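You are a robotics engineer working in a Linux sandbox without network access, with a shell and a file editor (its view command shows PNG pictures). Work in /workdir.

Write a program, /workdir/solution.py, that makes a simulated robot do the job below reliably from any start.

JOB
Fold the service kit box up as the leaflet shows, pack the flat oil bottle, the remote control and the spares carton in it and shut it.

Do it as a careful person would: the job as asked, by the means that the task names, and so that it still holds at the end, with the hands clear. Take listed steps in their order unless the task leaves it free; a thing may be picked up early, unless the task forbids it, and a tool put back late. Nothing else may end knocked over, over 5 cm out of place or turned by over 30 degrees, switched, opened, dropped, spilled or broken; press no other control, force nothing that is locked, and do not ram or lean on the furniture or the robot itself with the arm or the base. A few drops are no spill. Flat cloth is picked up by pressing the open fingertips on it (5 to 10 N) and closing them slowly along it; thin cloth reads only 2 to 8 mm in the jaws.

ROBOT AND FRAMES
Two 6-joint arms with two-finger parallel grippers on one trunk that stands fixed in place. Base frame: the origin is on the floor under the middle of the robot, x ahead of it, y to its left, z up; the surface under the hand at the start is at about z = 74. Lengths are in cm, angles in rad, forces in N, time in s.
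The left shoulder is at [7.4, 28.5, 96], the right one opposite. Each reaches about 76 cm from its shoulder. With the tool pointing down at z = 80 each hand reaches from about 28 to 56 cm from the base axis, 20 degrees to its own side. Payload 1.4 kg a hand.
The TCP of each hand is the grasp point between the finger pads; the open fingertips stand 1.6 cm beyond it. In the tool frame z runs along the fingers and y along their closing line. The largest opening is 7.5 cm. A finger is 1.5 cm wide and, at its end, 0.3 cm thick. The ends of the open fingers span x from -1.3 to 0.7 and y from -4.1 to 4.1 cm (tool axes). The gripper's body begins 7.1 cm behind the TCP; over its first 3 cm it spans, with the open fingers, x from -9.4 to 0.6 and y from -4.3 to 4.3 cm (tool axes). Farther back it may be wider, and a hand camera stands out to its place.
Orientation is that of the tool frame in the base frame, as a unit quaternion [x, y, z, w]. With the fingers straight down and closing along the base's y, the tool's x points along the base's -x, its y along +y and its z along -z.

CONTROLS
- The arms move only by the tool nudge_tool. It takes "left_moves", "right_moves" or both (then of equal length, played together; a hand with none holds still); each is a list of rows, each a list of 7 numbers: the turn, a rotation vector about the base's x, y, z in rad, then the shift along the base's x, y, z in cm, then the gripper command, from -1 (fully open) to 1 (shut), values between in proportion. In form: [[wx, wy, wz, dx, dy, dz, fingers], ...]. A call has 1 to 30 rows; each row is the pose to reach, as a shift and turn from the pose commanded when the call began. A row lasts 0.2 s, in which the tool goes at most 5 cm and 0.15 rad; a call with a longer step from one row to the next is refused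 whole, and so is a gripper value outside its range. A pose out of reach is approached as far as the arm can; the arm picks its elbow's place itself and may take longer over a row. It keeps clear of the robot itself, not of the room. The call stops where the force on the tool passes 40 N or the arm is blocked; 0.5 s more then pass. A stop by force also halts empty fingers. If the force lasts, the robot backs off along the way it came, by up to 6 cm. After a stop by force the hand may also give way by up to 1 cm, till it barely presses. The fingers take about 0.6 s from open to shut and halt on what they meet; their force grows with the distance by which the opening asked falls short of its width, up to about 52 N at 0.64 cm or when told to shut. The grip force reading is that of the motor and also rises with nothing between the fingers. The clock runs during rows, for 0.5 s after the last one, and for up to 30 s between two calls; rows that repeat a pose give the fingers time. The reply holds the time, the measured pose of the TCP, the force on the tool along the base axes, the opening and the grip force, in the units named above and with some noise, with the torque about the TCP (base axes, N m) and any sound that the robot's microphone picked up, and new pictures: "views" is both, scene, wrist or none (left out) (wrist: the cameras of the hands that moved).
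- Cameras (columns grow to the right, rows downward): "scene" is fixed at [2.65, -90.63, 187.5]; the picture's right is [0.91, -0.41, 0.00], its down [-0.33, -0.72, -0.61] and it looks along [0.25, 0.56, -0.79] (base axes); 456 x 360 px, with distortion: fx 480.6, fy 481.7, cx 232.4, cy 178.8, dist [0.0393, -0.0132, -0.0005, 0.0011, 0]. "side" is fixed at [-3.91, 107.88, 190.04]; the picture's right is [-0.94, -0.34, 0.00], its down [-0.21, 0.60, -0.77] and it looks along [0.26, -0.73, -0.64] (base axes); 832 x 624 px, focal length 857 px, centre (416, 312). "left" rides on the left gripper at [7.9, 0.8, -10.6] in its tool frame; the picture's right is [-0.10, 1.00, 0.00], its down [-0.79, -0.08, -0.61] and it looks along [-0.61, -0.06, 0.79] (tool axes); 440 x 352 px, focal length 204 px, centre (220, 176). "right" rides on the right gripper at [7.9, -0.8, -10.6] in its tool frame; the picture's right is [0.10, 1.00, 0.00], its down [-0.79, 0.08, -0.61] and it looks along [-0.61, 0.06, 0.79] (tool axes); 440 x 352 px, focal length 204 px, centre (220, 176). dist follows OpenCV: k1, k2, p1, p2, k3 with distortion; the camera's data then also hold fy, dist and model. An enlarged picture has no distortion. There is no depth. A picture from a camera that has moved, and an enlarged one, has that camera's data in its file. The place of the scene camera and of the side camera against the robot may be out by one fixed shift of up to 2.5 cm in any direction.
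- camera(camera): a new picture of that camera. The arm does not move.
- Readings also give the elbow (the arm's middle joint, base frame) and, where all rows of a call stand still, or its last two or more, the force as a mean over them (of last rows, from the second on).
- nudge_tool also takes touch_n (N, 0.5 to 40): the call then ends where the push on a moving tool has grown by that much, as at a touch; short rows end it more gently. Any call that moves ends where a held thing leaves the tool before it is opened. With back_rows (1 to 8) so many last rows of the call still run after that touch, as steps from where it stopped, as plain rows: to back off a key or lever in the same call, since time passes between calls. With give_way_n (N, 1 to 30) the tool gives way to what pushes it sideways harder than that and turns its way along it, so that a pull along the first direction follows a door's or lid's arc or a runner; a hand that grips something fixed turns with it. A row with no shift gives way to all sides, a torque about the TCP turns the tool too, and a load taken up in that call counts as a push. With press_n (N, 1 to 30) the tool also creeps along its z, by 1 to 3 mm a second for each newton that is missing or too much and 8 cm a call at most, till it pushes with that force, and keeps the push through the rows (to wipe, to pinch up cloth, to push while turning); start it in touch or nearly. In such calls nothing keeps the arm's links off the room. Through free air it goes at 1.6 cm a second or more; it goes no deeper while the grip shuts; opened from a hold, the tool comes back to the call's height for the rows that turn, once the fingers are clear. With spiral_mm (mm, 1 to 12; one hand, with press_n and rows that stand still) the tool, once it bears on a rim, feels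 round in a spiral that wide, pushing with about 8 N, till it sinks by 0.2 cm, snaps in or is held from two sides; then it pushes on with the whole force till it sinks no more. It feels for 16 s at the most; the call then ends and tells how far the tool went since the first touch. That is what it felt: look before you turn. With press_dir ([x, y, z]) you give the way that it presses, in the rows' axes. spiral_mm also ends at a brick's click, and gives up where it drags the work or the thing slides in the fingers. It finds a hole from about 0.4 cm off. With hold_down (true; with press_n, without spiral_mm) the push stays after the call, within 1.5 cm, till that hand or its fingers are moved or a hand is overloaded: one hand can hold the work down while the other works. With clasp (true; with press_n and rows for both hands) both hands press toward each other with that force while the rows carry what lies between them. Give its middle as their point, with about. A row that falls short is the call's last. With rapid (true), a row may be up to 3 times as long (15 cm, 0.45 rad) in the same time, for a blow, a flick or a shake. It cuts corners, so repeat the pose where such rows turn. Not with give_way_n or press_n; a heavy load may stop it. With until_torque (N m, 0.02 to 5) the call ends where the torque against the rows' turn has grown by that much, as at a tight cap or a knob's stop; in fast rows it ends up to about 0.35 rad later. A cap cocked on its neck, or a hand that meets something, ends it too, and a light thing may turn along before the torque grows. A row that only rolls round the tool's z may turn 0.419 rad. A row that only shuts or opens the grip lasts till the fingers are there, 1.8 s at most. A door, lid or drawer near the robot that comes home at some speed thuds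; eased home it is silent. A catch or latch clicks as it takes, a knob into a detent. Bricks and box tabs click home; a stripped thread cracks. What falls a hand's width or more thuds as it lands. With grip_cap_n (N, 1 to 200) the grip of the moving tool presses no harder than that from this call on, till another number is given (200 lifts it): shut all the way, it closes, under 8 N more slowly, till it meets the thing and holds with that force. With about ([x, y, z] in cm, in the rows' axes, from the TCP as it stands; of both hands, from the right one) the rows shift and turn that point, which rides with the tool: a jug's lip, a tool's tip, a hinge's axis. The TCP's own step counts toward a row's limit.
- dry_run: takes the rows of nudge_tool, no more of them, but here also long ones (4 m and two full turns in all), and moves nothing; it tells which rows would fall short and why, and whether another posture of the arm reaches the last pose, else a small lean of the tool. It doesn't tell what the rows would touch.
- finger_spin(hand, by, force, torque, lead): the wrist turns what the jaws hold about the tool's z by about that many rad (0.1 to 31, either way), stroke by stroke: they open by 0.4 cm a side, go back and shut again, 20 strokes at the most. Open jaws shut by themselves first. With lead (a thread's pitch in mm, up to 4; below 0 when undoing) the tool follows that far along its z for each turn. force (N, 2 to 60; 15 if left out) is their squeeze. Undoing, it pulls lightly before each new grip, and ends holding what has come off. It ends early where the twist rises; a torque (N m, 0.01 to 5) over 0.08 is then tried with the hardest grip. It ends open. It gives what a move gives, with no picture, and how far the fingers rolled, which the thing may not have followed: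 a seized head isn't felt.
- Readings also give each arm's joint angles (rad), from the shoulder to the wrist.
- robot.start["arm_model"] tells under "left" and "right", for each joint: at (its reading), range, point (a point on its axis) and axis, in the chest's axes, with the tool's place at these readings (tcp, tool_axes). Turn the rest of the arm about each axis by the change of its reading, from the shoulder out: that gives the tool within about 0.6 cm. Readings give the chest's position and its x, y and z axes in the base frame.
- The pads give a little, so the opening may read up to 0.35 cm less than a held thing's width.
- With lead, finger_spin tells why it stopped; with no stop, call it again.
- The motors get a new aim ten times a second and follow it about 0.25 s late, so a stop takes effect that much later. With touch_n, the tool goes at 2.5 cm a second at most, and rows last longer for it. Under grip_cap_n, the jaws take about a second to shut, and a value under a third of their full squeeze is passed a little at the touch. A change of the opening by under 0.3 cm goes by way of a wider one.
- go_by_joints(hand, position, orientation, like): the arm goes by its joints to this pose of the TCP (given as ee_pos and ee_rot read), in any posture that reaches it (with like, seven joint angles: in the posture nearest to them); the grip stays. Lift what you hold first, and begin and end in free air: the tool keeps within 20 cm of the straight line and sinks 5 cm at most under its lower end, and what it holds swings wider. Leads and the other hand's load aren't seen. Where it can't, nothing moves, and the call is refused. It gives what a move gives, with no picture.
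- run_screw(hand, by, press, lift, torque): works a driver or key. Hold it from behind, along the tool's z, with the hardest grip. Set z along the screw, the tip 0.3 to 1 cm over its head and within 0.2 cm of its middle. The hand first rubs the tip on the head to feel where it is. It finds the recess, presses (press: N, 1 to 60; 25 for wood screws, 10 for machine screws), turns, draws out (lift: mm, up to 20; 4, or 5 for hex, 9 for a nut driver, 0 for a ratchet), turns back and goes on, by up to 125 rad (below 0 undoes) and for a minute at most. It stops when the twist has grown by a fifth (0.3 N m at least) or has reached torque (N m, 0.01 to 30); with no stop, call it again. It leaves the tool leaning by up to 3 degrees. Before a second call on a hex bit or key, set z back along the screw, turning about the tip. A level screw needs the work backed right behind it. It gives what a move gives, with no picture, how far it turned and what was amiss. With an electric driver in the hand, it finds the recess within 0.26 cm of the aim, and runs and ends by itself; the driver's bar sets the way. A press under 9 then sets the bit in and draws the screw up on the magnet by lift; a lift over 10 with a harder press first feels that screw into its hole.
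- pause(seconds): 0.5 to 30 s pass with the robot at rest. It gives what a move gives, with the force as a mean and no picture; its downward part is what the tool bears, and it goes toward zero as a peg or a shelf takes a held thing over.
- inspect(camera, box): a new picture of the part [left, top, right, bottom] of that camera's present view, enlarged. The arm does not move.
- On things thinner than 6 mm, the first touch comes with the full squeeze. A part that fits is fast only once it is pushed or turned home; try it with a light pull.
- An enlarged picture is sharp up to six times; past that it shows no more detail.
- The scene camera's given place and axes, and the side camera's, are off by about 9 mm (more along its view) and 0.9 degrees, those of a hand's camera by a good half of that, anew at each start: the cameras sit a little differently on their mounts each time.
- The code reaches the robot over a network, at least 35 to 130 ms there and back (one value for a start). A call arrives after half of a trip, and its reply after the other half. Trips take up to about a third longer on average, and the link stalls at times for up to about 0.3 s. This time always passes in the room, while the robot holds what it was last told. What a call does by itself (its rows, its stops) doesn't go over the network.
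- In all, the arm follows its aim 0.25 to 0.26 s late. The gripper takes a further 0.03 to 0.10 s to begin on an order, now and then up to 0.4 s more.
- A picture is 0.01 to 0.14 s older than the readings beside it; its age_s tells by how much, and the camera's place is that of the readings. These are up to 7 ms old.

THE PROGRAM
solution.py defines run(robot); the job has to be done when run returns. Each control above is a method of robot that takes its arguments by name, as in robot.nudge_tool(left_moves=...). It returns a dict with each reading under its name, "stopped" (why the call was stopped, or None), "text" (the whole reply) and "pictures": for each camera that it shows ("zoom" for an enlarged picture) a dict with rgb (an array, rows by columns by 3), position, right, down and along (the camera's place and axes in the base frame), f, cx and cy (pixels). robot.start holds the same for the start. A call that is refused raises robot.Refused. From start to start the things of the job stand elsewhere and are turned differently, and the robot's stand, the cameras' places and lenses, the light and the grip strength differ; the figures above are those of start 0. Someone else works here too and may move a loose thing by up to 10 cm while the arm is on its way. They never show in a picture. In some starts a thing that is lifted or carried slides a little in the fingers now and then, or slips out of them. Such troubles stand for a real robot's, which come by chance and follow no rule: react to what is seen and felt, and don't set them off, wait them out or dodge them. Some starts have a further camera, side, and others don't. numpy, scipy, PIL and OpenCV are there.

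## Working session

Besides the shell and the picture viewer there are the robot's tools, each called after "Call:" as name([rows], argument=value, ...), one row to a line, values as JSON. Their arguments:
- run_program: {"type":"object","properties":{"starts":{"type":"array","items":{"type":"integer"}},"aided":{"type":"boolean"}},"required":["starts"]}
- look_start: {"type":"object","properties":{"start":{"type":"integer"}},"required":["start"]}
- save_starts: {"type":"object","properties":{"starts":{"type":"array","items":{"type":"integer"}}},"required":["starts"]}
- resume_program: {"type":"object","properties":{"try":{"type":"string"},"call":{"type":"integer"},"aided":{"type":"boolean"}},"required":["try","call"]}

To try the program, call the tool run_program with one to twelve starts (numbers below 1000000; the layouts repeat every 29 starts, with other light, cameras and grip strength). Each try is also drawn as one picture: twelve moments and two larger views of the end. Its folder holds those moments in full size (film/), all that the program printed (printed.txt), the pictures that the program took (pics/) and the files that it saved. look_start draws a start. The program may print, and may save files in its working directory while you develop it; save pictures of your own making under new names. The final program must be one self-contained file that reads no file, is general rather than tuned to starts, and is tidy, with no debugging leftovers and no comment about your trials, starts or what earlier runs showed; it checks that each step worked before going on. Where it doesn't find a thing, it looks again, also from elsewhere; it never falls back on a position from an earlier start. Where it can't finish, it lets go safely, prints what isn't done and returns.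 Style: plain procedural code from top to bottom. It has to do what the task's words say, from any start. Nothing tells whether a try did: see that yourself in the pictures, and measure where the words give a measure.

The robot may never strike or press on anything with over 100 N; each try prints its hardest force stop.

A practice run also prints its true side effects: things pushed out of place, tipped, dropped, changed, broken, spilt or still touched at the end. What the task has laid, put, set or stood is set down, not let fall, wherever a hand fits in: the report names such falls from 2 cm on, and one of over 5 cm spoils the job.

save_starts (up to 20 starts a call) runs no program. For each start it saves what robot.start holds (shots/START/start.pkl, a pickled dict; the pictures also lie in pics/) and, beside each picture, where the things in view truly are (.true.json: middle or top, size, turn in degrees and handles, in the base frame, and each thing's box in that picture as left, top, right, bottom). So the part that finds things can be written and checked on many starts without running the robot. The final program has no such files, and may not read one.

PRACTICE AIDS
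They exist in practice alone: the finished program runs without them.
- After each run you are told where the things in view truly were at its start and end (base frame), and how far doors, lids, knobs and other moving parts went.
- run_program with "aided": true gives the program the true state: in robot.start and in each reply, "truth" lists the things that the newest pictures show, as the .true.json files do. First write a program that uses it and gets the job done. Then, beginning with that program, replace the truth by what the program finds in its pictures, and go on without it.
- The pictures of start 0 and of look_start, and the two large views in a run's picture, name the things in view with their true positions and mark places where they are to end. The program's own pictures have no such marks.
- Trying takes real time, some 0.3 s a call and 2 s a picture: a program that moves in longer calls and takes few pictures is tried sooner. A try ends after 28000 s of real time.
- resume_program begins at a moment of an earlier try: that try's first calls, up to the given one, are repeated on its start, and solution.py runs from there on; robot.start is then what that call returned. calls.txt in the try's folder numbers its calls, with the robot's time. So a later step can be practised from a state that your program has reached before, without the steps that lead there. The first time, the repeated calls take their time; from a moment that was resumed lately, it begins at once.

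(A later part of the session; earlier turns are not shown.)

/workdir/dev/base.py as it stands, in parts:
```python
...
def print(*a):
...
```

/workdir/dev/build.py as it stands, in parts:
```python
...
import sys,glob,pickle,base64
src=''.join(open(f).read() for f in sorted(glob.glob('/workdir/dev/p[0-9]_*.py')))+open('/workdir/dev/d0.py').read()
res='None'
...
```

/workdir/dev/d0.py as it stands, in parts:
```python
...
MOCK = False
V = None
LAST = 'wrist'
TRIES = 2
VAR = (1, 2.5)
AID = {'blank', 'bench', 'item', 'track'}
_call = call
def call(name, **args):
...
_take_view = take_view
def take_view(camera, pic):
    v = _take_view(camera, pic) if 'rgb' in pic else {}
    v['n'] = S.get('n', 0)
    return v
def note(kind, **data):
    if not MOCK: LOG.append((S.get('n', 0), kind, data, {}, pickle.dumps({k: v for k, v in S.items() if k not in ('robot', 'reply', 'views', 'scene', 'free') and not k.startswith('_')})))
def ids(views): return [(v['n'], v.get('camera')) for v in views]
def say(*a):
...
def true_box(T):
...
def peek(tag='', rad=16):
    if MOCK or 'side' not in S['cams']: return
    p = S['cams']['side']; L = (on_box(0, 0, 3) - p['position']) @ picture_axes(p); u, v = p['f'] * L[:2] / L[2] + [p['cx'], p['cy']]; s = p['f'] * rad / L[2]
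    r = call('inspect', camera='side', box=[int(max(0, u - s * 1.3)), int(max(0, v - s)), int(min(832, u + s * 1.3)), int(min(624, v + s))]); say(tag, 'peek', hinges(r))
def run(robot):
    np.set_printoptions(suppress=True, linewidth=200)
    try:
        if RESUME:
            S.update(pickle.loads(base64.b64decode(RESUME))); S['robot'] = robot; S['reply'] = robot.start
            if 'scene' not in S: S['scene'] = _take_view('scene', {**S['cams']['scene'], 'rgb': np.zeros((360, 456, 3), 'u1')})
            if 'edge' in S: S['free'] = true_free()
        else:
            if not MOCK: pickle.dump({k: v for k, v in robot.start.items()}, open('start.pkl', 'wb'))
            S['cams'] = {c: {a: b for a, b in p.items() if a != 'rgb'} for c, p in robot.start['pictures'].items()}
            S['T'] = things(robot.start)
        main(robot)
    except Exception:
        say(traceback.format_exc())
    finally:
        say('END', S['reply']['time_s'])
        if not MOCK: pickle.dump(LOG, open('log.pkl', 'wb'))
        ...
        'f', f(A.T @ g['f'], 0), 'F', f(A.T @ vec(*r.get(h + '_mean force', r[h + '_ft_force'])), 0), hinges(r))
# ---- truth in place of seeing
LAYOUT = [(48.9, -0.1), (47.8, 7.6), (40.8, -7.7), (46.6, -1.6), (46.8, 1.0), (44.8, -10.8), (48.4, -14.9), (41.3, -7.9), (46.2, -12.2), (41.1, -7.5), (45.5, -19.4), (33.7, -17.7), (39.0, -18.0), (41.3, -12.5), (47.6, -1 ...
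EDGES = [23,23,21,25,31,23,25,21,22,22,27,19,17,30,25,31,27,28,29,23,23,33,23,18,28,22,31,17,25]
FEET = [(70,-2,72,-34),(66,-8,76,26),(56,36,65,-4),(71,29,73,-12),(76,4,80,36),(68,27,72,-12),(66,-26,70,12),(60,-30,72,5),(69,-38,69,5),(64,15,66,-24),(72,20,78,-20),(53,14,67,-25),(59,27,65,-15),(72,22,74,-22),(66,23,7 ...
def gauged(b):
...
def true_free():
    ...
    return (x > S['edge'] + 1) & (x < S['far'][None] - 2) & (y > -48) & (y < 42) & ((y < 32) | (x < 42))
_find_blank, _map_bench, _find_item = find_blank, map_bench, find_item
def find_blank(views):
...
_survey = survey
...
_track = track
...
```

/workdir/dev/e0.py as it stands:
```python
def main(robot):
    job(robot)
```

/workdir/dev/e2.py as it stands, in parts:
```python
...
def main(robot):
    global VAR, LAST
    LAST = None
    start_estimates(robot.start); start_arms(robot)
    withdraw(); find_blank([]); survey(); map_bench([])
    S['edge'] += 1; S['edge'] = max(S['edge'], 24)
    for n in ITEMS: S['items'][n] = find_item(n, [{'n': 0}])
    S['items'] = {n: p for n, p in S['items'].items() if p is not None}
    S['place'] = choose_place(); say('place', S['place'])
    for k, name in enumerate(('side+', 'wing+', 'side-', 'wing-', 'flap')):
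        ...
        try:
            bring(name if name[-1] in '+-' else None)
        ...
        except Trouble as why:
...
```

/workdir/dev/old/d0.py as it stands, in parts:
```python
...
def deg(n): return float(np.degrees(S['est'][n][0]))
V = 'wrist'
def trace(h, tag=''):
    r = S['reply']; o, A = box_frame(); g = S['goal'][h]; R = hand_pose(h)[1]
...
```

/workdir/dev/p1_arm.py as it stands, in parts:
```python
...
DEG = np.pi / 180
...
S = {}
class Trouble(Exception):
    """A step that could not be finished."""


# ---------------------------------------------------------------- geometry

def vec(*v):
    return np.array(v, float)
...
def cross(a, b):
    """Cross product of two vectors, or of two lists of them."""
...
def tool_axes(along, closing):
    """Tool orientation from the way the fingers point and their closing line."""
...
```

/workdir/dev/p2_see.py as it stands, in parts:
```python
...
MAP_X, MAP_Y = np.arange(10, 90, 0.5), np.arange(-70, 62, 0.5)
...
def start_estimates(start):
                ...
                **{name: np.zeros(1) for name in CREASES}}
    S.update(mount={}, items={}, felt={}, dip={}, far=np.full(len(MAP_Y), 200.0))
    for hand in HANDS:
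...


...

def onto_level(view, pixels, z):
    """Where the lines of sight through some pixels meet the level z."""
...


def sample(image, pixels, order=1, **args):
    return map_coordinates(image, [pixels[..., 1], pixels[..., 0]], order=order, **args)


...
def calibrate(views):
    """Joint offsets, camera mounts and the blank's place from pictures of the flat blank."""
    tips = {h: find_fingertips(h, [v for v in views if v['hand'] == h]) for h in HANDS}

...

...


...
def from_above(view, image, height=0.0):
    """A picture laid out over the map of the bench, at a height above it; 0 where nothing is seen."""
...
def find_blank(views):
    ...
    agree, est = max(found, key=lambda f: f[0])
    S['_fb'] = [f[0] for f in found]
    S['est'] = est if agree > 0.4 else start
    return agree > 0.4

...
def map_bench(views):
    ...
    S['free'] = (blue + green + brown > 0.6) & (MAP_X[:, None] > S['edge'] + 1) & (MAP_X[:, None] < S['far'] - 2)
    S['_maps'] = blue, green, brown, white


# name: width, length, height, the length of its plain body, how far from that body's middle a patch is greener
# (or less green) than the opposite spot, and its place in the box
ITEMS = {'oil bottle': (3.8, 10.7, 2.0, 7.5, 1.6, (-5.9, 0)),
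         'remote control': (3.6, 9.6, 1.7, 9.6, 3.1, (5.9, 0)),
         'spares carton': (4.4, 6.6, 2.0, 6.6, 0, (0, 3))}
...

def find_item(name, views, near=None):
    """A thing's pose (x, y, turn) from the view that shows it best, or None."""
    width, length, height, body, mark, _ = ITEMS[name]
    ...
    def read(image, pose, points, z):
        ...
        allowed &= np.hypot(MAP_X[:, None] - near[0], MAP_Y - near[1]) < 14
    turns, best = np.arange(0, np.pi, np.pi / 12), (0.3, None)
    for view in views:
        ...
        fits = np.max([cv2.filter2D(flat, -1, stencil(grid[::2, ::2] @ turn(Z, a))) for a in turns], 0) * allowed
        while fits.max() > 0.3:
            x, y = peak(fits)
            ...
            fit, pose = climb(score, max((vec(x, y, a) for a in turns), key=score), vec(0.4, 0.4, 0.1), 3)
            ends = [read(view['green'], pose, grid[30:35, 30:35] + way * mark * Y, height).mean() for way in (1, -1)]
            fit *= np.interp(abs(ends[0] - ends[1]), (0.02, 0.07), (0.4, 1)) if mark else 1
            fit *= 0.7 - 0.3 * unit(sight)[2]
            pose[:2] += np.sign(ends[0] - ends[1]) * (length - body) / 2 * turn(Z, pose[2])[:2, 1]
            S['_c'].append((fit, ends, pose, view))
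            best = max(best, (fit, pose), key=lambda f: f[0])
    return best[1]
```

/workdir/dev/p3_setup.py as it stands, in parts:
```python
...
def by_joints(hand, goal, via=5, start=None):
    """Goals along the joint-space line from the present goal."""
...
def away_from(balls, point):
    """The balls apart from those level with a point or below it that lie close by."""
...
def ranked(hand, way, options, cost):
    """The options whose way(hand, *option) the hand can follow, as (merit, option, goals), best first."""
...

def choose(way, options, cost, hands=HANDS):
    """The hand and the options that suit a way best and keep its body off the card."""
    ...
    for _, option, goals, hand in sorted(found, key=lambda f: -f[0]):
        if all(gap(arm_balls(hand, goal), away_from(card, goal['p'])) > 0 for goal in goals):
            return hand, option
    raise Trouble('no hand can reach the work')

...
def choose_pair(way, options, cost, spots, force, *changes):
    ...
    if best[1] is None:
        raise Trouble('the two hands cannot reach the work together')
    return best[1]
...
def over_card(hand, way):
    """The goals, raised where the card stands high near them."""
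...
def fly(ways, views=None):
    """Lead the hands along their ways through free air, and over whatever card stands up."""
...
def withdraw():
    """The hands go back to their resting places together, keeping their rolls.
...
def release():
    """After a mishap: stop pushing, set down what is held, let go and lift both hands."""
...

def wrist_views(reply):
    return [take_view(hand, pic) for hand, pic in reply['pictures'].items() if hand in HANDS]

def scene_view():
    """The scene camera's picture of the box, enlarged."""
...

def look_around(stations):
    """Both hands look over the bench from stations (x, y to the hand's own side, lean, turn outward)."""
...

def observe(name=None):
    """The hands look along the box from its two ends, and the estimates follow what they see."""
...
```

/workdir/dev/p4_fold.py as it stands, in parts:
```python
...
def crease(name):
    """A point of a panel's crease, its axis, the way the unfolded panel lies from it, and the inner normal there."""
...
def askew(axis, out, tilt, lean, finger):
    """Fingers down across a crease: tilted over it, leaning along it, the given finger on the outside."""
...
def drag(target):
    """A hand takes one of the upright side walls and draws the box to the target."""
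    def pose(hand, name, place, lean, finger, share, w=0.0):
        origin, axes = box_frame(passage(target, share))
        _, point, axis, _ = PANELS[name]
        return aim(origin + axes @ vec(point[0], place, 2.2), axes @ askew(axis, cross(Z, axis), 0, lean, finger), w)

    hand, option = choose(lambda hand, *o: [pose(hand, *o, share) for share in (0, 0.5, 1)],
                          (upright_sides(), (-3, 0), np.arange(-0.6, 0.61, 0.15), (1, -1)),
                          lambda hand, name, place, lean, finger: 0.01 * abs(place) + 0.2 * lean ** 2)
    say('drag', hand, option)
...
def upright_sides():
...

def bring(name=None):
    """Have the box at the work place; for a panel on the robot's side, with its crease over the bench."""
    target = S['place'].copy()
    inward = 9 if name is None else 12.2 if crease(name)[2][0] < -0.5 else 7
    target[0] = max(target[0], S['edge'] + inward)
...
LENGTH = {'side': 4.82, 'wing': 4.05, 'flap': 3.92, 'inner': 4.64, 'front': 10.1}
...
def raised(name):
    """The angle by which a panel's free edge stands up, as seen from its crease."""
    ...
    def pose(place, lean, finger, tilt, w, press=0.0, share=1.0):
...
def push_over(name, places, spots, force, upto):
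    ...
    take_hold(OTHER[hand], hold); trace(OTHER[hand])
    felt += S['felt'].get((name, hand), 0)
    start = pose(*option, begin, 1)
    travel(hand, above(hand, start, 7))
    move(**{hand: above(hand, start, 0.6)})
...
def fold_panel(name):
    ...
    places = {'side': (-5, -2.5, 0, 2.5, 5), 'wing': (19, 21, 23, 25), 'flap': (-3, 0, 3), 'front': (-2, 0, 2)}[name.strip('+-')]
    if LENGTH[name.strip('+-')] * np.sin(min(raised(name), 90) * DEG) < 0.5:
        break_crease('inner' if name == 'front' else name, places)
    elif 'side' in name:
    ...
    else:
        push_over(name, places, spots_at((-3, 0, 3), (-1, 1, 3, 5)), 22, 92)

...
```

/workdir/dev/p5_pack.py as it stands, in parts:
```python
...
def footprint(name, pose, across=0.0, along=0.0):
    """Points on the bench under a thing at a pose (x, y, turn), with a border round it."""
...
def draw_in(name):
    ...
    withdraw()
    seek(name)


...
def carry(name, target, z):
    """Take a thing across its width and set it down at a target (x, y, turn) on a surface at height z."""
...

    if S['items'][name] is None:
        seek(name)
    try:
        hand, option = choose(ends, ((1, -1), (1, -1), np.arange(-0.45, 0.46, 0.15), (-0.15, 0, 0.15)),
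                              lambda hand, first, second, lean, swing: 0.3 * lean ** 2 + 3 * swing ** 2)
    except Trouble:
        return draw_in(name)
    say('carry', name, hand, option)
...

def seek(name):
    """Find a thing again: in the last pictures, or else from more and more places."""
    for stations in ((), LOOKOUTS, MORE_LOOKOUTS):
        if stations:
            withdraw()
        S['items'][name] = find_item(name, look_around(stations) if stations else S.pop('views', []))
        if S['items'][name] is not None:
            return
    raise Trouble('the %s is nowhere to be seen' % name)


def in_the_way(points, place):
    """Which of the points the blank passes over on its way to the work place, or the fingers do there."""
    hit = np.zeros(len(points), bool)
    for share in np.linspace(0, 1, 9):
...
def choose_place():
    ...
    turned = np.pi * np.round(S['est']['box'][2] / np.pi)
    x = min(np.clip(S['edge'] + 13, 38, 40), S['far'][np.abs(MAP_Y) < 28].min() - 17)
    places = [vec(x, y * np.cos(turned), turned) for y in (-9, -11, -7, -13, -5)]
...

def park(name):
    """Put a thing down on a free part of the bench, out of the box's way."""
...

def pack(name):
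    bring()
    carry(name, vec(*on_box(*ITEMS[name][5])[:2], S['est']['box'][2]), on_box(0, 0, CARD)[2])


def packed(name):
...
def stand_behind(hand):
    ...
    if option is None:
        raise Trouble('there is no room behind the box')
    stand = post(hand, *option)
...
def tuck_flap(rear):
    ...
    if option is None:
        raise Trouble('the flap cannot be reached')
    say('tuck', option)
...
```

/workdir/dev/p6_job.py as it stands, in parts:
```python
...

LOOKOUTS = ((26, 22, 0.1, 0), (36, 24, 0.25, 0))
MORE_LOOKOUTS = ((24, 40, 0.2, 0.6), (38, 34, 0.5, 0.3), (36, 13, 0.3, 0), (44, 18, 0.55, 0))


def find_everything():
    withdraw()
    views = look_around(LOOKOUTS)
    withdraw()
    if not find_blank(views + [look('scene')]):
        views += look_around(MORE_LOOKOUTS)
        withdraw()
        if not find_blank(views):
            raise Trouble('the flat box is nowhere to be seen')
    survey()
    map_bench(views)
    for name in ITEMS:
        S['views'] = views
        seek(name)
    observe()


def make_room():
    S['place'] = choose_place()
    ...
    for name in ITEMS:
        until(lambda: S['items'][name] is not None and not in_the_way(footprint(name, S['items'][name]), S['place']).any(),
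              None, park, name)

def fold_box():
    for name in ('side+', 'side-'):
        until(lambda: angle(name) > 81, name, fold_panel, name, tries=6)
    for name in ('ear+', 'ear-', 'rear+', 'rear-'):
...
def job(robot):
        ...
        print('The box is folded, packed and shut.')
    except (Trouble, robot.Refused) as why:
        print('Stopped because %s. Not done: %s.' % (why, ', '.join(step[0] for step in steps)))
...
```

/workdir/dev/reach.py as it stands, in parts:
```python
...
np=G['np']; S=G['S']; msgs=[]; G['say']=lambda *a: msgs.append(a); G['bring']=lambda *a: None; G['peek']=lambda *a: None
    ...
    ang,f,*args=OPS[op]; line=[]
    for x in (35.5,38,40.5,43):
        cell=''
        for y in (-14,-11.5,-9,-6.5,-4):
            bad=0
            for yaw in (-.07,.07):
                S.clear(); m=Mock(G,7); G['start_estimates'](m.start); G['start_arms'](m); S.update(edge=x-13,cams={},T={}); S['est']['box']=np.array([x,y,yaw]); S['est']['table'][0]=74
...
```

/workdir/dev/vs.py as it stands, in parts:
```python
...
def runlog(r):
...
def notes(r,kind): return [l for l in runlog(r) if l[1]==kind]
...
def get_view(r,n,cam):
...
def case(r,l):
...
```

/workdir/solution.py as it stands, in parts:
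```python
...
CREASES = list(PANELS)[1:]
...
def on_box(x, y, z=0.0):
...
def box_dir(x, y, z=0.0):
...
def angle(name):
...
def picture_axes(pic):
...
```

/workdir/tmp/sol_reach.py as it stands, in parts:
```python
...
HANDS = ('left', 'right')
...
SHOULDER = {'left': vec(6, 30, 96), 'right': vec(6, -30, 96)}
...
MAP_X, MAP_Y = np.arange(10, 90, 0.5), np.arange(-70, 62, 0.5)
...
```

```bash
cd /workdir; python3 - <<'E'
import re
def sub(f,a,b,n=1):
    s=open('dev/'+f).read(); assert s.count(a)>=1,(f,a); assert n!=1 or s.count(a)==1,(f,a,s.count(a)); open('dev/'+f,'w').write(s.replace(a,b))
def cut(f,a,b):
    s=open('dev/'+f).read(); i=s.index(a); j=s.index(b,i); open('dev/'+f,'w').write(s[:i]+s[j:])
# ---- seeing
cut('p2_see.py','def onto_level','def sample')
sub('p2_see.py',"    S['_fb'] = [f[0] for f in found]\n    S['est'] = est if agree > 0.4 else start\n    return agree > 0.4","    S['est'] = est if agree > 0.55 else start\n    return agree > 0.55")
sub('p2_see.py',"    S['_maps'] = blue, green, brown, white\n","")
sub('p2_see.py',"""# name: width, length, height, the length of its plain body, how far from that body's middle a patch is greener
# (or less green) than the opposite spot, and its place in the box""","""# name: width, length, height, the length of its plain body, how far from that body's middle it has a green patch
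# (below 0: a red one), and its place in the box""")
sub('p2_see.py',"9.6, 3.1, (5.9, 0)","9.6, -3.1, (5.9, 0)")
sub('p2_see.py','''def find_item(name, views, near=None):
    """A thing's pose (x, y, turn) from the view that shows it best, or None."""''','''def find_item(name, views, near=None, least=0.4):
    """A thing's pose (x, y, turn) from the view that shows it best; None if it fits less well than asked."""''')
sub('p2_see.py',"np.pi / 12), (0.3, None)","np.pi / 12), (least, None)")
sub('p2_see.py',"while fits.max() > 0.3:","while fits.max() > 0.75 * least:")
sub('p2_see.py',"""            ends = [read(view['green'], pose, grid[30:35, 30:35] + way * mark * Y, height).mean() for way in (1, -1)]
            fit *= np.interp(abs(ends[0] - ends[1]), (0.02, 0.07), (0.4, 1)) if mark else 1
""","""            ends = [np.sign(mark) * read(view['green'], pose, grid[30:35, 30:35] + way * mark * Y, height).mean() for way in (1, -1)]
            fit *= np.interp(min(np.ptp(ends), max(ends)), (0.02, 0.07), (0.4, 1)) if mark else 1
""")
sub('p2_see.py',"            S['_c'].append((fit, ends, pose, view))\n","")
sub('p2_see.py',"S.update(mount={}, items={}, felt={}, dip={}, far","S.update(mount={}, items={}, felt={}, dip={}, shifts=0, far")
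# ---- setup
sub('p1_arm.py','''    """A step that could not be finished."""
''','''    """A step that could not be finished."""


class OutOfReach(Trouble):
    """A step for which no posture of the arms was found."""
''')
sub('p3_setup.py',"raise Trouble('no hand can","raise OutOfReach('no hand can")
sub('p3_setup.py',"raise Trouble('the two hands cannot","raise OutOfReach('the two hands cannot")
sub('p5_pack.py',"raise Trouble('there is no room behind","raise OutOfReach('there is no room behind")
sub('p5_pack.py',"raise Trouble('the flap cannot","raise OutOfReach('the flap cannot")
sub('p5_pack.py',"    except Trouble:\n        return draw_in","    except OutOfReach:\n        return draw_in")
cut('p3_setup.py','def scene_view','def look_around')
s=open('dev/p3_setup.py').read(); s=s[:s.index('def observe')]
s+='''def look_along():
    """The hands look along the box from its two ends."""
    ways = {}
    for end, y in ((-1, -18), (1, 32)):
        def way(hand, back, lean):
            R = tool_axes(box_dir(0, -0.3 * end, -1) + lean * X, box_dir(end, 0))
            return over_card(hand, [{'p': on_box(0, y, 22) - back * X, 'R': R, 'w': 0.0, 'f': np.zeros(3)}])

        hand = 'left' if box_dir(0, end)[1] > 0 else 'right'
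        found = ranked(hand, way, ((0, 5, 10, 15), (0, 0.25, 0.5)), lambda hand, back, lean: 0.05 * back + lean)
        if found:
            ways[hand] = by_joints(hand, found[0][2][0])
    return wrist_views(fly(ways, 'wrist')) if ways else look_around(LOOKOUTS)


def observe(name=None):
    """Look at the box until the estimates agree with what is seen, if need be from farther off."""
    lost = False
    for _ in range(4):
        before = S['est']
        withdraw()
        S['views'] = look_around(LOOKOUTS) if lost else look_along()
        lost = track(S['views'], name).max() < 0.3
        if lost:
            S['est'] = before
        elif np.linalg.norm(S['est']['box'][:2] - before['box'][:2]) < 4:
            return
    raise Trouble('the box is not to be made out')


def attempt(step, *args):
    """Do a step; after a mishap let go. Where it was out of reach, the work place shifts."""
    try:
        step(*args)
        return True
    except Trouble as why:
        print('Trying again, because %s.' % why)
        say('TROUBLE', why)
        S['shifts'] += isinstance(why, OutOfReach)
        release()
        return False


def until(done, name, step, *args, tries=5):
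    """Do a step, look at what came of it, and go on till it has worked. name is the panel that it bends."""
    while not done():
        if not tries:
            raise Trouble('%s did not work' % ' '.join([step.__name__.replace('_', ' ')] + [a for a in args if isinstance(a, str)]))
        tries -= 1
        attempt(step, *args)
        if not attempt(observe, name):
            observe(name)
'''
s=s.replace('''def wrist_views(reply):''','''LOOKOUTS = ((26, 22, 0.1, 0), (36, 24, 0.25, 0))
MORE_LOOKOUTS = ((24, 40, 0.2, 0.6), (38, 34, 0.5, 0.3), (36, 13, 0.3, 0), (44, 18, 0.55, 0))


def wrist_views(reply):''')
open('dev/p3_setup.py','w').write(s)
sub('p6_job.py',"""LOOKOUTS = ((26, 22, 0.1, 0), (36, 24, 0.25, 0))
MORE_LOOKOUTS = ((24, 40, 0.2, 0.6), (38, 34, 0.5, 0.3), (36, 13, 0.3, 0), (44, 18, 0.55, 0))


""","")
cut('p6_job.py','def find_everything','def make_room')
sub('p6_job.py','def make_room','''def find_everything():
    views = []
    for stations in (LOOKOUTS, MORE_LOOKOUTS, LOOKOUTS):
        withdraw()
        views += look_around(stations)
        withdraw()
        if find_blank(views[-2 * len(stations):]) and np.median(survey()) > 0.5:
            break
    else:
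        raise Trouble('the flat box is not to be made out')
    map_bench(views)
    for name in ITEMS:
        S['views'] = views
        seek(name)
    observe()


def make_room''')
sub('p6_job.py',"tries=6","tries=8",0)
cut('p5_pack.py','def seek','def in_the_way')
sub('p5_pack.py','def in_the_way','''def seek(name):
    """Find a thing again: in the last pictures, or else from more and more places."""
    views = S.pop('views', [])
    for stations, least in (((), 0.55), (LOOKOUTS, 0.55), (MORE_LOOKOUTS, 0.4)):
        if stations:
            withdraw()
            views = views + look_around(stations)
        S['items'][name] = find_item(name, views, least=least)
        if S['items'][name] is not None:
            return
    raise Trouble('the %s is nowhere to be seen' % name)


def in_the_way''')
sub('p5_pack.py',"""    if S['items'][name] is None:
        seek(name)
    try:""","""    try:""")
sub('p5_pack.py',"""def pack(name):
    bring()
""","""def pack(name):
    if S['items'][name] is None:
        return seek(name)
    bring()
""")
sub('p5_pack.py',"""        seek(name)
    now = S['items'][name]""","""        return seek(name)
    now = S['items'][name]""")
sub('p4_fold.py',"""    target = S['place'].copy()
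""","""    target = S['place'] + SHIFTS[S['shifts'] % len(SHIFTS)] * vec(1, *[np.cos(S['place'][2])] * 2)
""")
sub('p4_fold.py',"def bring(","""# Shifts of the work place (x, y, turn) to try in turn when a step is out of reach.
SHIFTS = ((0, 0, 0), (-2, 0, 0.12), (-2, 3, -0.08), (-3, -2, 0.03))


def bring(""")
sub('p4_fold.py',"""    if LENGTH[name.strip('+-')] * np.sin(min(raised(name), 90) * DEG) < 0.5:
""","""    flat = LENGTH[name.strip('+-')] * np.sin(min(raised(name), 90) * DEG) < (1 if S.pop('pushed', None) == name else 0.5)
    if flat:
""")
sub('p4_fold.py',"""    felt += S['felt'].get((name, hand), 0)
""","""    felt += S['felt'].get((name, hand), 0)
    S['pushed'] = name
""")
E
cat > dev/reach2.py <<'E'
s=open('/workdir/dev/reach.py').read().replace("for x in (35.5,38,40.5,43)","for x in (36,38,40,43)").replace("(-14,-11.5,-9,-6.5,-4)","(-12,-9,-6)").replace("(-.07,.07)","(-.07,-.02,.02,.07,.12)")
exec(s)
E
python3 - <<'E'
import re
s=open('/workdir/dev/d0.py').read()
s=s[:s.index('# ---- truth in place')]+s[s.index('LAYOUT = '):s.index('_find_blank, _map_bench')]
s=s.replace("AID = {'blank', 'bench', 'item', 'track'}\n","AID = True\n").replace("VAR = (1, 2.5)\n","").replace("LAST = 'wrist'","LAST = None").replace("TRIES = 2","TRIES = 3")
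s=s.replace("v = _take_view(camera, pic) if 'rgb' in pic else {}","v = _take_view(camera, pic) if 'rgb' in pic else {'hand': camera}").replace("v.get('camera')","v['hand']")
s=s.replace("@ picture_axes(p)","@ np.column_stack([p['right'], p['down'], p['along']])")
s=re.sub(r"            if 'scene' not in S:.*\n","",s).replace("            if 'edge' in S: S['free'] = true_free()","            S.setdefault('shifts', 0)\n            if 'edge' in S: S['free'] = true_free()")
s+='''_find_blank, _map_bench, _find_item, _survey, _track = find_blank, map_bench, find_item, survey, track
def wrap(a, p=2 * np.pi): return (a + p / 2) % p - p / 2
def find_blank(views):
    note('find_blank', views=ids(views))
    ok = MOCK or _find_blank(views)
    if 'box' in S['T']:
        S['anchor'] = true_box(S['T']); S['gauge'] = np.zeros(3); S['anchor'][2] = S['est']['box'][2] + wrap(S['anchor'][2] - S['est']['box'][2])
        if MOCK: S['est']['box'] = S['anchor'].copy()
        S['lay'] = int(np.argmin(np.linalg.norm(np.array(LAYOUT) - S['anchor'][:2], axis=1)))
    say('blank', ok, S['est']['box'], S.get('anchor'))
    return ok
def survey():
    a = np.ones(1) if MOCK else _survey()
    if 'anchor' in S: S['gauge'] = S['est']['box'] - S['anchor']
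    say('layout', S.get('lay'), 'gauge', S.get('gauge'), S['est']['table'], 'agree', a)
    return a
def map_bench(views):
    note('map_bench', views=ids(views))
    if not MOCK: return _map_bench(views)
    S['edge'] = EDGES[S['lay']] + S['gauge'][0]; x0, y0, x1, y1 = FEET[S['lay']]
    ends = sorted([(y0, x0), (y1, x1)])
    S['far'] = np.where((MAP_Y > ends[0][0] - 2) & (MAP_Y < ends[1][0] + 2), np.interp(MAP_Y, *zip(*ends)), 200.0)
    S['free'] = true_free()
def find_item(name, views, near=None, least=0.4):
    note('find_item', name=name, views=ids(views), near=near)
    if MOCK and near is not None: return near.copy()
    if MOCK and S['items'].get(name) is not None: return S['items'][name]
    x = S['T'].get(name); b = x and gauged(vec(*x['centre'][:2], np.radians(x['yaw'])))
    if MOCK: return b
    f = _find_item(name, views, near, least)
    if x and f is not None:
        d = f - b; d[2] = wrap(d[2], np.pi); say('item', name, f, 'err', d, *(['z', x['centre'][2], 'tilt', x['tilt']] if x['tilt'] > 3 else []), 'WRONG' * bool(np.abs(d * (1, 1, 10)).max() > 2))
    else: say('item', name, f, 'true', b, 'NONE' * (f is None))
    return f
def track(views, name):
    note('track', name=name, views=ids(views))
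    if MOCK: return np.ones(1)
    a = _track(views, name); T = S['T']
    if 'box' not in T:
        say('SEEN t=%.0f' % S['reply']['time_s'], a, S['est']['box'], ' '.join('%s=%.0f' % (n, angle(n)) for n in CREASES if abs(angle(n)) > 2.5))
        return a
    b = gauged(true_box(T)); d = S['est']['box'] - b; d[2] = wrap(d[2])
    tol = lambda n: 5 if 'side' in n or 'wing' in n else 9 if 'ear' in n or n == 'front' else 16
    off = {n: T[n]['now'] for n in CREASES if n in T and abs(T[n]['now'] - angle(n)) > tol(n)}
    now = {n: round(T[n]['now']) for n in CREASES if n in T}; was = S.get('_was', {}); S['_was'] = now
    say('SEEN t=%.0f' % S['reply']['time_s'], a, S['est']['box'], 'err', d, *['TILT %s' % T['box']['tilt']] * (T['box']['tilt'] > 3),
        ' '.join('%s=%.0f/%.0f' % (n, v, angle(n)) for n, v in now.items() if abs(v - was.get(n, 0)) > 2 or n in off or n == name), *['WRONG', *off] * bool(off))
    return a
'''
open('/workdir/dev/d0.py','w').write(s)
E
python3 dev/build.py dev/e0.py && cp solution.py tmp/s1.py && (OMP_NUM_THREADS=1 python3 dev/reach2.py /workdir/tmp/s1.py flap > tmp/r1.txt 2>&1 & OMP_NUM_THREADS=1 python3 dev/reach2.py /workdir/tmp/s1.py front > tmp/r2.txt 2>&1; wait; cat tmp/r1.txt tmp/r2.txt)
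```

```text
flap    ..... ..... ..... | x.... x.... x.... | xx... xx... xx... | xx... xx... xxx.. 
front   ..... ..... ..... | ..x.. ..... ..... | .xxx. ..xxx ..... | .xxxx ...xx ....x 
```

```bash
cd /workdir; sed -i 's/spots_at((-3, 0, 3), (-1, 1, 3, 5)), 22, 92)/spots_at((-3, 0, 3), (-1, 1, 3, 5, 7)), 22, 92)/' dev/p4_fold.py; python3 dev/build.py dev/e0.py
cat > dev/ev_cal.py <<'E'
exec(open('/workdir/dev/vs.py').read())
import time
for r in sys.argv[1:]:
    l=notes(r,'find_blank')[0]; vs=case(r,l); ok=_find_blank(vs); est=S['est']; n0=l[0]
    m=notes(r,'map_bench'); n1=m[0][0] if m else 99
    ids=[(x[0],c) for x in runlog(r) if n0<x[0]<=n1 and x[3].get('pics') for c in x[3]['pics'] if c in HANDS][:10]
    V_=[get_view(r,*i) for i in ids]; S['est']=est; t=time.time(); a=calibrate(V_); t=time.time()-t
    old=pickle.loads(m[0][4])['est'] if m else est
    print(r,ok,len(ids),a,'box',S['est']['box']-true_box(S['T']),S['est']['table'],'vs old',S['est']['box']-old['box'],np.abs(S['est']['left']-old['left'])[:6].max().round(3),np.abs(S['est']['right']-old['right'])[:6].max().round(3),'%.1fs'%t)
E
(OMP_NUM_THREADS=1 python3 dev/ev_cal.py 059_start4 059_start9 059_start11 059_start13 059_start19 059_start21 059_start22 059_start24 > tmp/r1.txt 2>&1 & OMP_NUM_THREADS=1 python3 dev/mock.py 4 > tmp/r2.txt 2>&1; wait; cat tmp/r1.txt; cut -c1-130 tmp/r2.txt | grep -v -E "break|push|ear |stand")
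```

```text
059_start4 True 10 [0.94 0.9  0.94 0.93 0.92 0.95 0.94 0.9  0.91 0.88] box [0.63 0.15 0.  ] [74.] vs old [-0.01  0.09  0.  ] 0.007 0.005 1.6s
059_start9 True 10 [0.93 0.92 0.91 0.93 0.89 0.94 0.93 0.93 0.94 0.94] box [ 0.12  0.03 -0.  ] [73.89] vs old [-0.02  0.02  0.  ] 0.001 0.003 1.5s
059_start11 True 10 [0.88 0.93 0.88 0.94 0.79 0.89 0.75 0.89 0.86 0.86] box [0.46 0.46 0.01] [74.] vs old [0.01 0.   0.01] 0.008 0.005 1.6s
059_start13 True 10 [0.94 0.89 0.93 0.95 0.93 0.59 0.56 0.63 0.62 0.6 ] box [0.24 0.25 0.01] [74.02] vs old [ 0.01  0.06 -0.  ] 0.002 0.006 1.6s
059_start19 True 10 [0.89 0.6  0.91 0.93 0.89 0.93 0.88 0.84 0.93 0.92] box [ 0.98 -0.07  0.01] [74.03] vs old [-0.15 -0.06 -0.  ] 0.003 0.009 1.6s
059_start21 True 10 [0.94 0.91 0.92 0.91 0.92 0.95 0.85 0.91 0.94 0.94] box [-0.39 -0.38 -0.02] [73.96] vs old [-0.04  0.14  0.  ] 0.005 0.004 1.8s
059_start22 True 10 [0.94 0.91 0.92 0.94 0.91 0.94 0.93 0.87 0.94 0.92] box [ 0.15 -0.48  6.27] [74.04] vs old [-0.11  0.01  6.29] 0.012 0.007 1.6s
059_start24 True 10 [0.94 0.91 0.92 0.94 0.92 0.92 0.93 0.93 0.94 0.94] box [2.25 1.19 0.03] [74.24] vs old [-0.03 -0.01  0.  ] 0.005 0.008 1.7s
Trying again, because no hand can reach the work.
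Trying again, because no hand can reach the work.
Trying again, because no hand can reach the work.
Trying again, because no hand can reach the work.
Trying again, because no hand can reach the work.
Trying again, because drag did not work.
Trying again, because no hand can reach the work.
Trying again, because no hand can reach the work.
Trying again, because no hand can reach the work.
Trying again, because no hand can reach the work.
Trying again, because no hand can reach the work.
Trying again, because drag did not work.
Trying again, because no hand can reach the work.
Trying again, because no hand can reach the work.
Trying again, because no hand can reach the work.
Trying again, because no hand can reach the work.
Trying again, because no hand can reach the work.
Trying again, because drag did not work.
Trying again, because no hand can reach the work.
Trying again, because no hand can reach the work.
Trying again, because no hand can reach the work.
Trying again, because no hand can reach the work.
Trying again, because no hand can reach the work.
Trying again, because drag did not work.
Trying again, because no hand can reach the work.
Trying again, because no hand can reach the work.
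Trying again, because no hand can reach the work.
Trying again, because no hand can reach the work.
Trying again, because no hand can reach the work.
Trying again, because drag did not work.
Trying again, because no hand can reach the work.
Trying again, because no hand can reach the work.
Trying again, because no hand can reach the work.
Trying again, because no hand can reach the work.
Trying again, because no hand can reach the work.
Trying again, because drag did not work.
Trying again, because no hand can reach the work.
Trying again, because no hand can reach the work.
Trying again, because no hand can reach the work.
Trying again, because no hand can reach the work.
Trying again, because no hand can reach the work.
Trying again, because drag did not work.
Trying again, because no hand can reach the work.
Trying again, because no hand can reach the work.
Trying again, because no hand can reach the work.
Trying again, because no hand can reach the work.
Trying again, because no hand can reach the work.
Trying again, because drag did not work.
Stopped because fold panel side- did not work. Not done: folding the box, packing it, shutting it.
[4] blank True [46.8   1.   -0.06] [46.8   1.   -0.06]
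[4] layout 4 gauge [0. 0. 0.] [74.] agree [1.]
[5] place [40. -9. -0.] edge 31.0 far 76.0
[5] park oil bottle [ 42.   -36.     1.57]
[5] carry oil bottle right (1, 1, -0.0, 0)
[17] slide left (0, 21, 0, -0.25)
[17] slide right (0, -2, 0.2, 0.25)
[69] TROUBLE no hand can reach the work
[75] TROUBLE no hand can reach the work
[81] TROUBLE no hand can reach the work
[87] TROUBLE no hand can reach the work
[93] TROUBLE no hand can reach the work
[99] TROUBLE drag did not work
[105] TROUBLE no hand can reach the work
[111] TROUBLE no hand can reach the work
[117] TROUBLE no hand can reach the work
[123] TROUBLE no hand can reach the work
[129] TROUBLE no hand can reach the work
[135] TROUBLE drag did not work
[141] TROUBLE no hand can reach the work
[147] TROUBLE no hand can reach the work
[153] TROUBLE no hand can reach the work
[159] TROUBLE no hand can reach the work
[165] TROUBLE no hand can reach the work
[171] TROUBLE drag did not work
[177] TROUBLE no hand can reach the work
[183] TROUBLE no hand can reach the work
[189] TROUBLE no hand can reach the work
[195] TROUBLE no hand can reach the work
[201] TROUBLE no hand can reach the work
[207] TROUBLE drag did not work
[213] TROUBLE no hand can reach the work
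[219] TROUBLE no hand can reach the work
[225] TROUBLE no hand can reach the work
[231] TROUBLE no hand can reach the work
[237] TROUBLE no hand can reach the work
[243] TROUBLE drag did not work
[249] TROUBLE no hand can reach the work
[255] TROUBLE no hand can reach the work
[261] TROUBLE no hand can reach the work
[267] TROUBLE no hand can reach the work
[273] TROUBLE no hand can reach the work
[279] TROUBLE drag did not work
[285] TROUBLE no hand can reach the work
[291] TROUBLE no hand can reach the work
[297] TROUBLE no hand can reach the work
[303] TROUBLE no hand can reach the work
[309] TROUBLE no hand can reach the work
[315] TROUBLE drag did not work
[321] TROUBLE no hand can reach the work
[327] TROUBLE no hand can reach the work
[333] TROUBLE no hand can reach the work
[339] TROUBLE no hand can reach the work
[345] TROUBLE no hand can reach the work
[351] TROUBLE drag did not work
[357] STOPPED fold panel side- did not work
[361] END 588.5
 cpu 12.6 sim 589 calls 359
```

```bash
cd /workdir; cat > dev/ed.py <<'E'
def sub(f,a,b,n=1):
    s=open('/workdir/dev/'+f).read(); assert s.count(a)>=1,(f,a); assert n!=1 or s.count(a)==1,(f,a,s.count(a)); open('/workdir/dev/'+f,'w').write(s.replace(a,b))
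def cut(f,a,b,new=''):
    s=open('/workdir/dev/'+f).read(); i=s.index(a); j=s.index(b,i) if b else len(s); open('/workdir/dev/'+f,'w').write(s[:i]+new+s[j:])
E
python3 - <<'E'
exec(open('/workdir/dev/ed.py').read())
sub('p2_see.py',"agree > 0.55","agree > 0.45",0)
sub('p6_job.py',"np.median(survey()) > 0.5","np.median(survey()) > 0.4")
sub('p1_arm.py','''class OutOfReach(Trouble):
    """A step for which no posture of the arms was found."""
''','''class OutOfReach(Trouble):
    """A step for which no posture of the arms was found."""


class GivenUp(Exception):
    """A step that has failed too often."""
''')
sub('p3_setup.py',"raise Trouble('%s did not work'","raise GivenUp('%s did not work'")
sub('p6_job.py',"except (Trouble, robot.Refused)","except (Trouble, GivenUp, robot.Refused)")
sub('p4_fold.py',"def pose(hand, name, place, lean, finger, share, w=0.0):","def pose(hand, name, place, tilt, lean, finger, share, w=0.0):")
sub('p4_fold.py',"askew(axis, cross(Z, axis), 0, lean, finger), w)","askew(axis, cross(Z, axis), tilt, lean, finger), w)")
sub('p4_fold.py',"(upright_sides(), (-3, 0), np.arange(-0.6, 0.61, 0.15), (1, -1)),","(upright_sides(), (-3, 0), (0, 0.15, 0.3), np.arange(-0.6, 0.61, 0.15), (1, -1)),")
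sub('p4_fold.py',"lambda hand, name, place, lean, finger: 0.01 * abs(place) + 0.2 * lean ** 2)","lambda hand, name, place, tilt, lean, finger: 0.01 * abs(place) + 0.2 * lean ** 2 + 0.5 * tilt)")
sub('d0.py',"EDGES = [23,23,21,25,31,23,25,21,22,22,27,19,17,30,25,31,27,28,29,23,23,33,23,18,28,22,31,17,25]","EDGES = [23,23,21,25,34,23,25,21,22,19,27,18.5,17,28.5,25,31,27,28,29,24.5,23,33.5,24,18,30,22,31,17,25]")
E
python3 dev/build.py dev/e0.py; ls shots | tr '\n' ' '
cat > dev/mall.sh <<'E'
cd /workdir
echo $@ | tr ' ' '\n' | OMP_NUM_THREADS=1 xargs -P2 -I{} sh -c 'python3 dev/mock.py {} > tmp/mock{}.txt 2>&1'
for n in $@; do echo "== $n: $(grep -E 'TROUBLE|STOPPED|ARMS|Error|route|drag|draw|park|cpu' tmp/mock$n.txt | sed -E 's/^\[[0-9]+\] //; s/\(.*//; s/\[.*//' | uniq -c | sed -E 's/^ +1 //; s/^ +//' | tr '\n' ';' | cut -c1-330)"; done
E
sh dev/mall.sh 0 1 4 5 10 13 15 19 21 22 24 26
```

```text
0 1 10 11 12 13 14 15 16 17 18 19 2 20 21 22 23 24 25 26 27 28 3 4 5 6 7 8 9 == 0: park spares carton ;cpu 53.3 sim 1166 calls 444;
== 1: cpu 53.0 sim 1136 calls 434;
== 4: Stopped because drag did not work. Not done: folding the box, packing it, shutting it.;park oil bottle ;5 TROUBLE no hand can reach the work;STOPPED drag did not work;cpu 6.0 sim 219 calls 101;
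== 5: draw remote control right ;cpu 51.9 sim 1162 calls 438;
== 10: Stopped because drag did not work. Not done: folding the box, packing it, shutting it.;TROUBLE the two hands cannot reach the work together;5 TROUBLE no hand can reach the work;STOPPED drag did not work;cpu 46.5 sim 918 calls 375;
== 13: Stopped because drag did not work. Not done: folding the box, packing it, shutting it.;TROUBLE the two hands cannot reach the work together;5 TROUBLE no hand can reach the work;STOPPED drag did not work;cpu 44.2 sim 916 calls 370;
== 15: Stopped because drag did not work. Not done: folding the box, packing it, shutting it.;park oil bottle ;5 TROUBLE no hand can reach the work;STOPPED drag did not work;cpu 8.0 sim 219 calls 101;
== 19: cpu 54.6 sim 1133 calls 430;
== 21: Stopped because park spares carton did not work. Not done: making room, folding the box, packing it, shutting it.;5 TROUBLE there is no free place for the spares carton;STOPPED park spares carton did not work;cpu 2.2 sim 76 calls 39;
== 22: cpu 52.8 sim 1132 calls 429;
== 24: Stopped because drag did not work. Not done: folding the box, packing it, shutting it.;5 TROUBLE no hand can reach the work;STOPPED drag did not work;cpu 7.9 sim 192 calls 89;
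== 26: Stopped because drag did not work. Not done: folding the box, packing it, shutting it.;park oil bottle ;5 TROUBLE no hand can reach the work;STOPPED drag did not work;cpu 8.2 sim 228 calls 107;
```

```bash
cd /workdir; python3 - <<'E'
exec(open('/workdir/dev/ed.py').read())
sub('p4_fold.py',"lambda hand, name, place, tilt, lean, finger: 0.01 * abs(place) + 0.2 * lean ** 2 + 0.5 * tilt)","lambda hand, name, place, tilt, lean, finger: 0.01 * abs(place) + 0.2 * lean ** 2 + 0.5 * tilt, gap_needed=-9)")
sub('p3_setup.py',"def choose(way, options, cost, hands=HANDS):","def choose(way, options, cost, hands=HANDS, gap_needed=0):")
sub('p3_setup.py',"away_from(card, goal['p'])) > 0 for goal in goals)","away_from(card, goal['p'])) > gap_needed for goal in goals)")
sub('p4_fold.py',"12.2 if crease","11.7 if crease")
sub('p4_fold.py',"SHIFTS = ((0, 0, 0), (-2, 0, 0.12), (-2, 3, -0.08), (-3, -2, 0.03))","SHIFTS = ((0, 0, 0), (-3, 0, 0.12), (-3, 3, -0.08), (-4, -2, 0.03))")
sub('p5_pack.py',"np.clip(S['edge'] + 13, 38, 40)","np.clip(S['edge'] + 12, 38, 42)")
sub('p6_job.py',"""    for name in ('side+', 'side-'):
        until(lambda: angle(name) > 81""","""    for name in sorted(('side+', 'side-'), key=lambda name: crease(name)[2][0]):
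        until(lambda: angle(name) > 81""")
E
python3 dev/build.py dev/e0.py; sh dev/mall.sh 4 10 13 15 24 26
cat > dev/sh_free.py <<'E'
exec(open('/workdir/dev/vs.py').read())
ims=[]
for r in sys.argv[1:]:
    l=notes(r,'map_bench')[0]; vs=case(r,l); _map_bench(vs)
    im=sum(np.dstack([from_above(v,v['rgb'][...,k]) for k in(2,1,0)]) for v in vs)/np.maximum(sum(from_above(v,1) for v in vs),.5)[...,None]
    im=np.uint8(np.clip(im,0,255)); im[~S['free']]//=2; ims.append(cv2.resize(im[::-1,::-1],None,fx=2,fy=2))
cv2.imwrite('/workdir/tmp/a.png',np.vstack([np.hstack(ims[i:i+2]) for i in range(0,len(ims),2)]))
E
python3 dev/sh_free.py 059_start21 059_start4 059_start24 059_start11
```

```text
== 4: park oil bottle ;3 drag right ;TROUBLE the two hands cannot reach the work together;drag right ;TROUBLE the two hands cannot reach the work together;drag right ;TROUBLE the two hands cannot reach the work together;drag right ;draw remote control right ;cpu 51.1 sim 1325 calls 521;
== 10: draw remote control right ;cpu 52.2 sim 1171 calls 447;
== 13: TROUBLE the two hands cannot reach the work together;drag left ;TROUBLE the two hands cannot reach the work together;drag left ;draw remote control right ;cpu 54.0 sim 1232 calls 469;
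== 15: park oil bottle ;TROUBLE the two hands cannot reach the work together;drag left ;TROUBLE the two hands cannot reach the work together;drag left ;TROUBLE the two hands cannot reach the work together;drag right ;draw spares carton left ;cpu 50.3 sim 1289 calls 498;
== 24: TROUBLE the two hands cannot reach the work together;drag left ;TROUBLE the two hands cannot reach the work together;drag left ;TROUBLE the two hands cannot reach the work together;drag left ;cpu 58.1 sim 1256 calls 480;
== 26: park oil bottle ;TROUBLE no hand can reach the work;3 drag left ;TROUBLE the two hands cannot reach the work together;drag left ;TROUBLE the two hands cannot reach the work together;drag left ;draw spares carton left ;cpu 61.0 sim 1351 calls 523;
```

View /workdir/tmp/a.png

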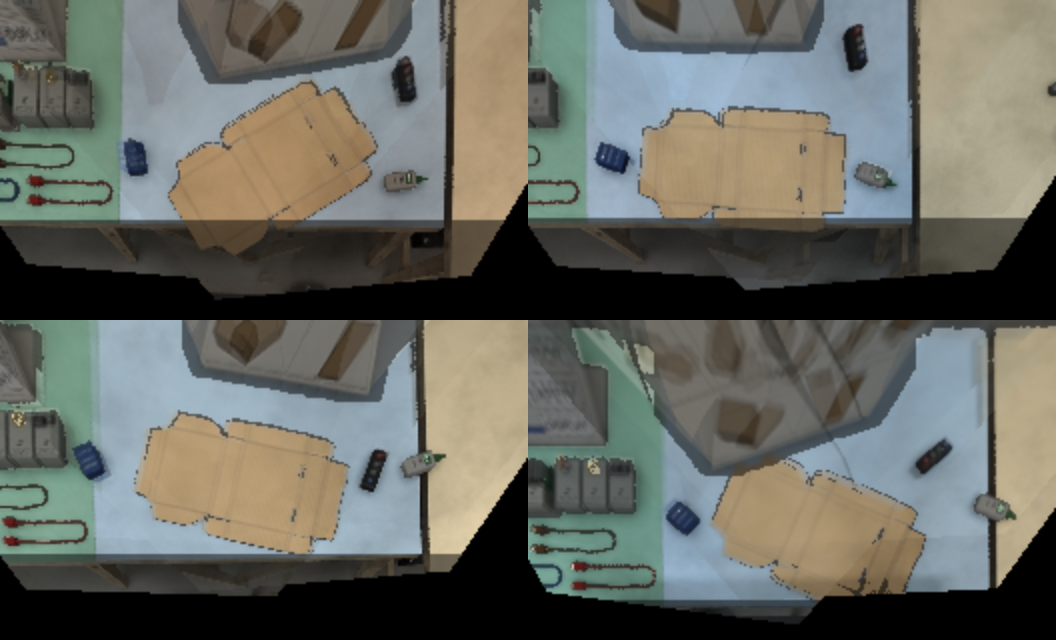

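```bash
cd /workdir; python3 - <<'E'
exec(open('/workdir/dev/ed.py').read())
sub('p4_fold.py',"SHIFTS = ((0, 0, 0), (-3, 0, 0.12), (-3, 3, -0.08), (-4, -2, 0.03))","SHIFTS = ((0, 0, 0), (-4, 3, 0.04), (-4, 0, 0.12), (-4, 3, -0.08))")
cut('p5_pack.py','def park','def pack(','''def free_place(name):
    """A bare part of the bench for a thing that lies in the box's way; None if it may as well stay."""
    now = S['items'][name]
    if not in_the_way(footprint(name, now), S['place']).any():
        return None
    shoulder = SHOULDER['left' if now[1] > 0 else 'right']
    others = np.vstack([footprint(n, pose) for n, pose in S['items'].items() if n != name and pose is not None] + [np.zeros(3)])
    places = [vec(x, shoulder[1] + y, turned) for x in range(24, 58, 2) for y in range(-22, 23, 2) for turned in (0, np.pi / 2)]
    places.sort(key=lambda p: abs(np.linalg.norm(p[:2] - shoulder[:2]) - 36) + 0.5 * np.linalg.norm(p[:2] - now[:2]))
    for place in places:
        points = footprint(name, place, 2, 0.5)
        cells = np.int32((points[:, :2] - (MAP_X[0], MAP_Y[0])) / 0.5)
        if (S['free'][cells[:, 0], cells[:, 1]].all() and np.linalg.norm(place[:2] - shoulder[:2]) < 52
                and cdist(points, others).min() > 2 and not in_the_way(points, S['place']).any()):
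            return place


def park(name):
    if S['items'][name] is None:
        return seek(name)
    say('park', name, free_place(name))
    carry(name, free_place(name), S['est']['table'][0])


''')
sub('p6_job.py',"""        until(lambda: S['items'][name] is not None and not in_the_way(footprint(name, S['items'][name]), S['place']).any(),
              None, park, name)""","""        until(lambda: S['items'][name] is not None and free_place(name) is None, None, park, name)""")
sub('d0.py',"V = None\nLAST = None","V = 'wrist'\nLAST = 'wrist'")
E
python3 dev/build.py dev/e0.py; sh dev/mall.sh 21 24
```

```text
== 21: park spares carton ;3 drag right ;TROUBLE the two hands cannot reach the work together;drag left ;draw remote control right ;cpu 53.1 sim 1288 calls 498;
== 24: TROUBLE the two hands cannot reach the work together;drag left ;TROUBLE the two hands cannot reach the work together;drag left ;TROUBLE the two hands cannot reach the work together;drag left ;TROUBLE the two hands cannot reach the work together;drag left ;TROUBLE the two hands cannot reach the work together;drag left ;TROUBLE th
```

```bash
cd /workdir; cut -c1-110 tmp/mock24.txt | grep -E "^\[" | grep -v -E "ear|side" | tail -32
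```

```text
[4] blank True [46.2  -6.3  -0.24] [46.2  -6.3  -0.24]
[4] layout 24 gauge [0. 0. 0.] [74.] agree [1.]
[5] place [42. -5. -0.] edge 30.0 far 70.0
[5] slide left (0, 21, 0.2, -0.25)
[5] slide right (0, -2, 0, 0.25)
[182] break inner right (-2, 0.05, -1) 20 21
[196] push front right (0, -0.2, 0.0, -1) hold (-3.0, 5.0, -0.13, -0.22)
[214] roll right (1.5, -0.0, -1) hold (0.0, 7.0, -0.11, -0.23)
[257] break wing+ left (21, -0.0, 1) 15 21
[271] push wing+ left (25, -0.13, -0.3, -1) hold (-4.0, 14.5, 0.22, -0.12)
[296] break wing- left (21, -0.0, -1) 20 30
[310] push wing- left (25, -0.2, 0.3, 1) hold (-2.0, 17.0, -0.04, 0.34)
[335] break flap left (0, -0.0, 1) 20 30
[349] TROUBLE the two hands cannot reach the work together
[364] TROUBLE the two hands cannot reach the work together
[379] TROUBLE the two hands cannot reach the work together
[394] TROUBLE the two hands cannot reach the work together
[409] TROUBLE the two hands cannot reach the work together
[424] TROUBLE the two hands cannot reach the work together
[439] TROUBLE the two hands cannot reach the work together
[445] STOPPED fold panel flap did not work
[449] END 1078.3
```

```bash
cd /workdir; python3 - <<'E'
exec(open('/workdir/dev/ed.py').read())
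cut('p4_fold.py',"# Shifts of the work place","def bring(","""# Other work places (x, y, turn) to try in turn when a step is out of reach.
OTHER_PLACES = ((38, -7.5, 0.04), (37, -10, 0.12), (38, -6, -0.08), (35, -9, 0))


""")
sub('p4_fold.py',"""    target = S['place'] + SHIFTS[S['shifts'] % len(SHIFTS)] * vec(1, *[np.cos(S['place'][2])] * 2)
""","""    target = S['place'].copy()
    if S['shifts']:
        x, y, turned = OTHER_PLACES[(S['shifts'] - 1) % len(OTHER_PLACES)]
        target = vec(min(x, target[0]), y * np.cos(target[2]), target[2] + turned * np.cos(target[2]))
""")
E
python3 dev/build.py dev/e0.py; sh dev/mall.sh 24 4
```

```text
== 24: TROUBLE the two hands cannot reach the work together;drag left ;cpu 53.2 sim 1192 calls 450;
== 4: park oil bottle ;3 drag right ;2 TROUBLE the two hands cannot reach the work together;drag right ;TROUBLE the two hands cannot reach the work together;drag right ;TROUBLE the two hands cannot reach the work together;drag left ;2 TROUBLE the two hands cannot reach the work together;drag right ;TROUBLE the two hands cannot reach t
```

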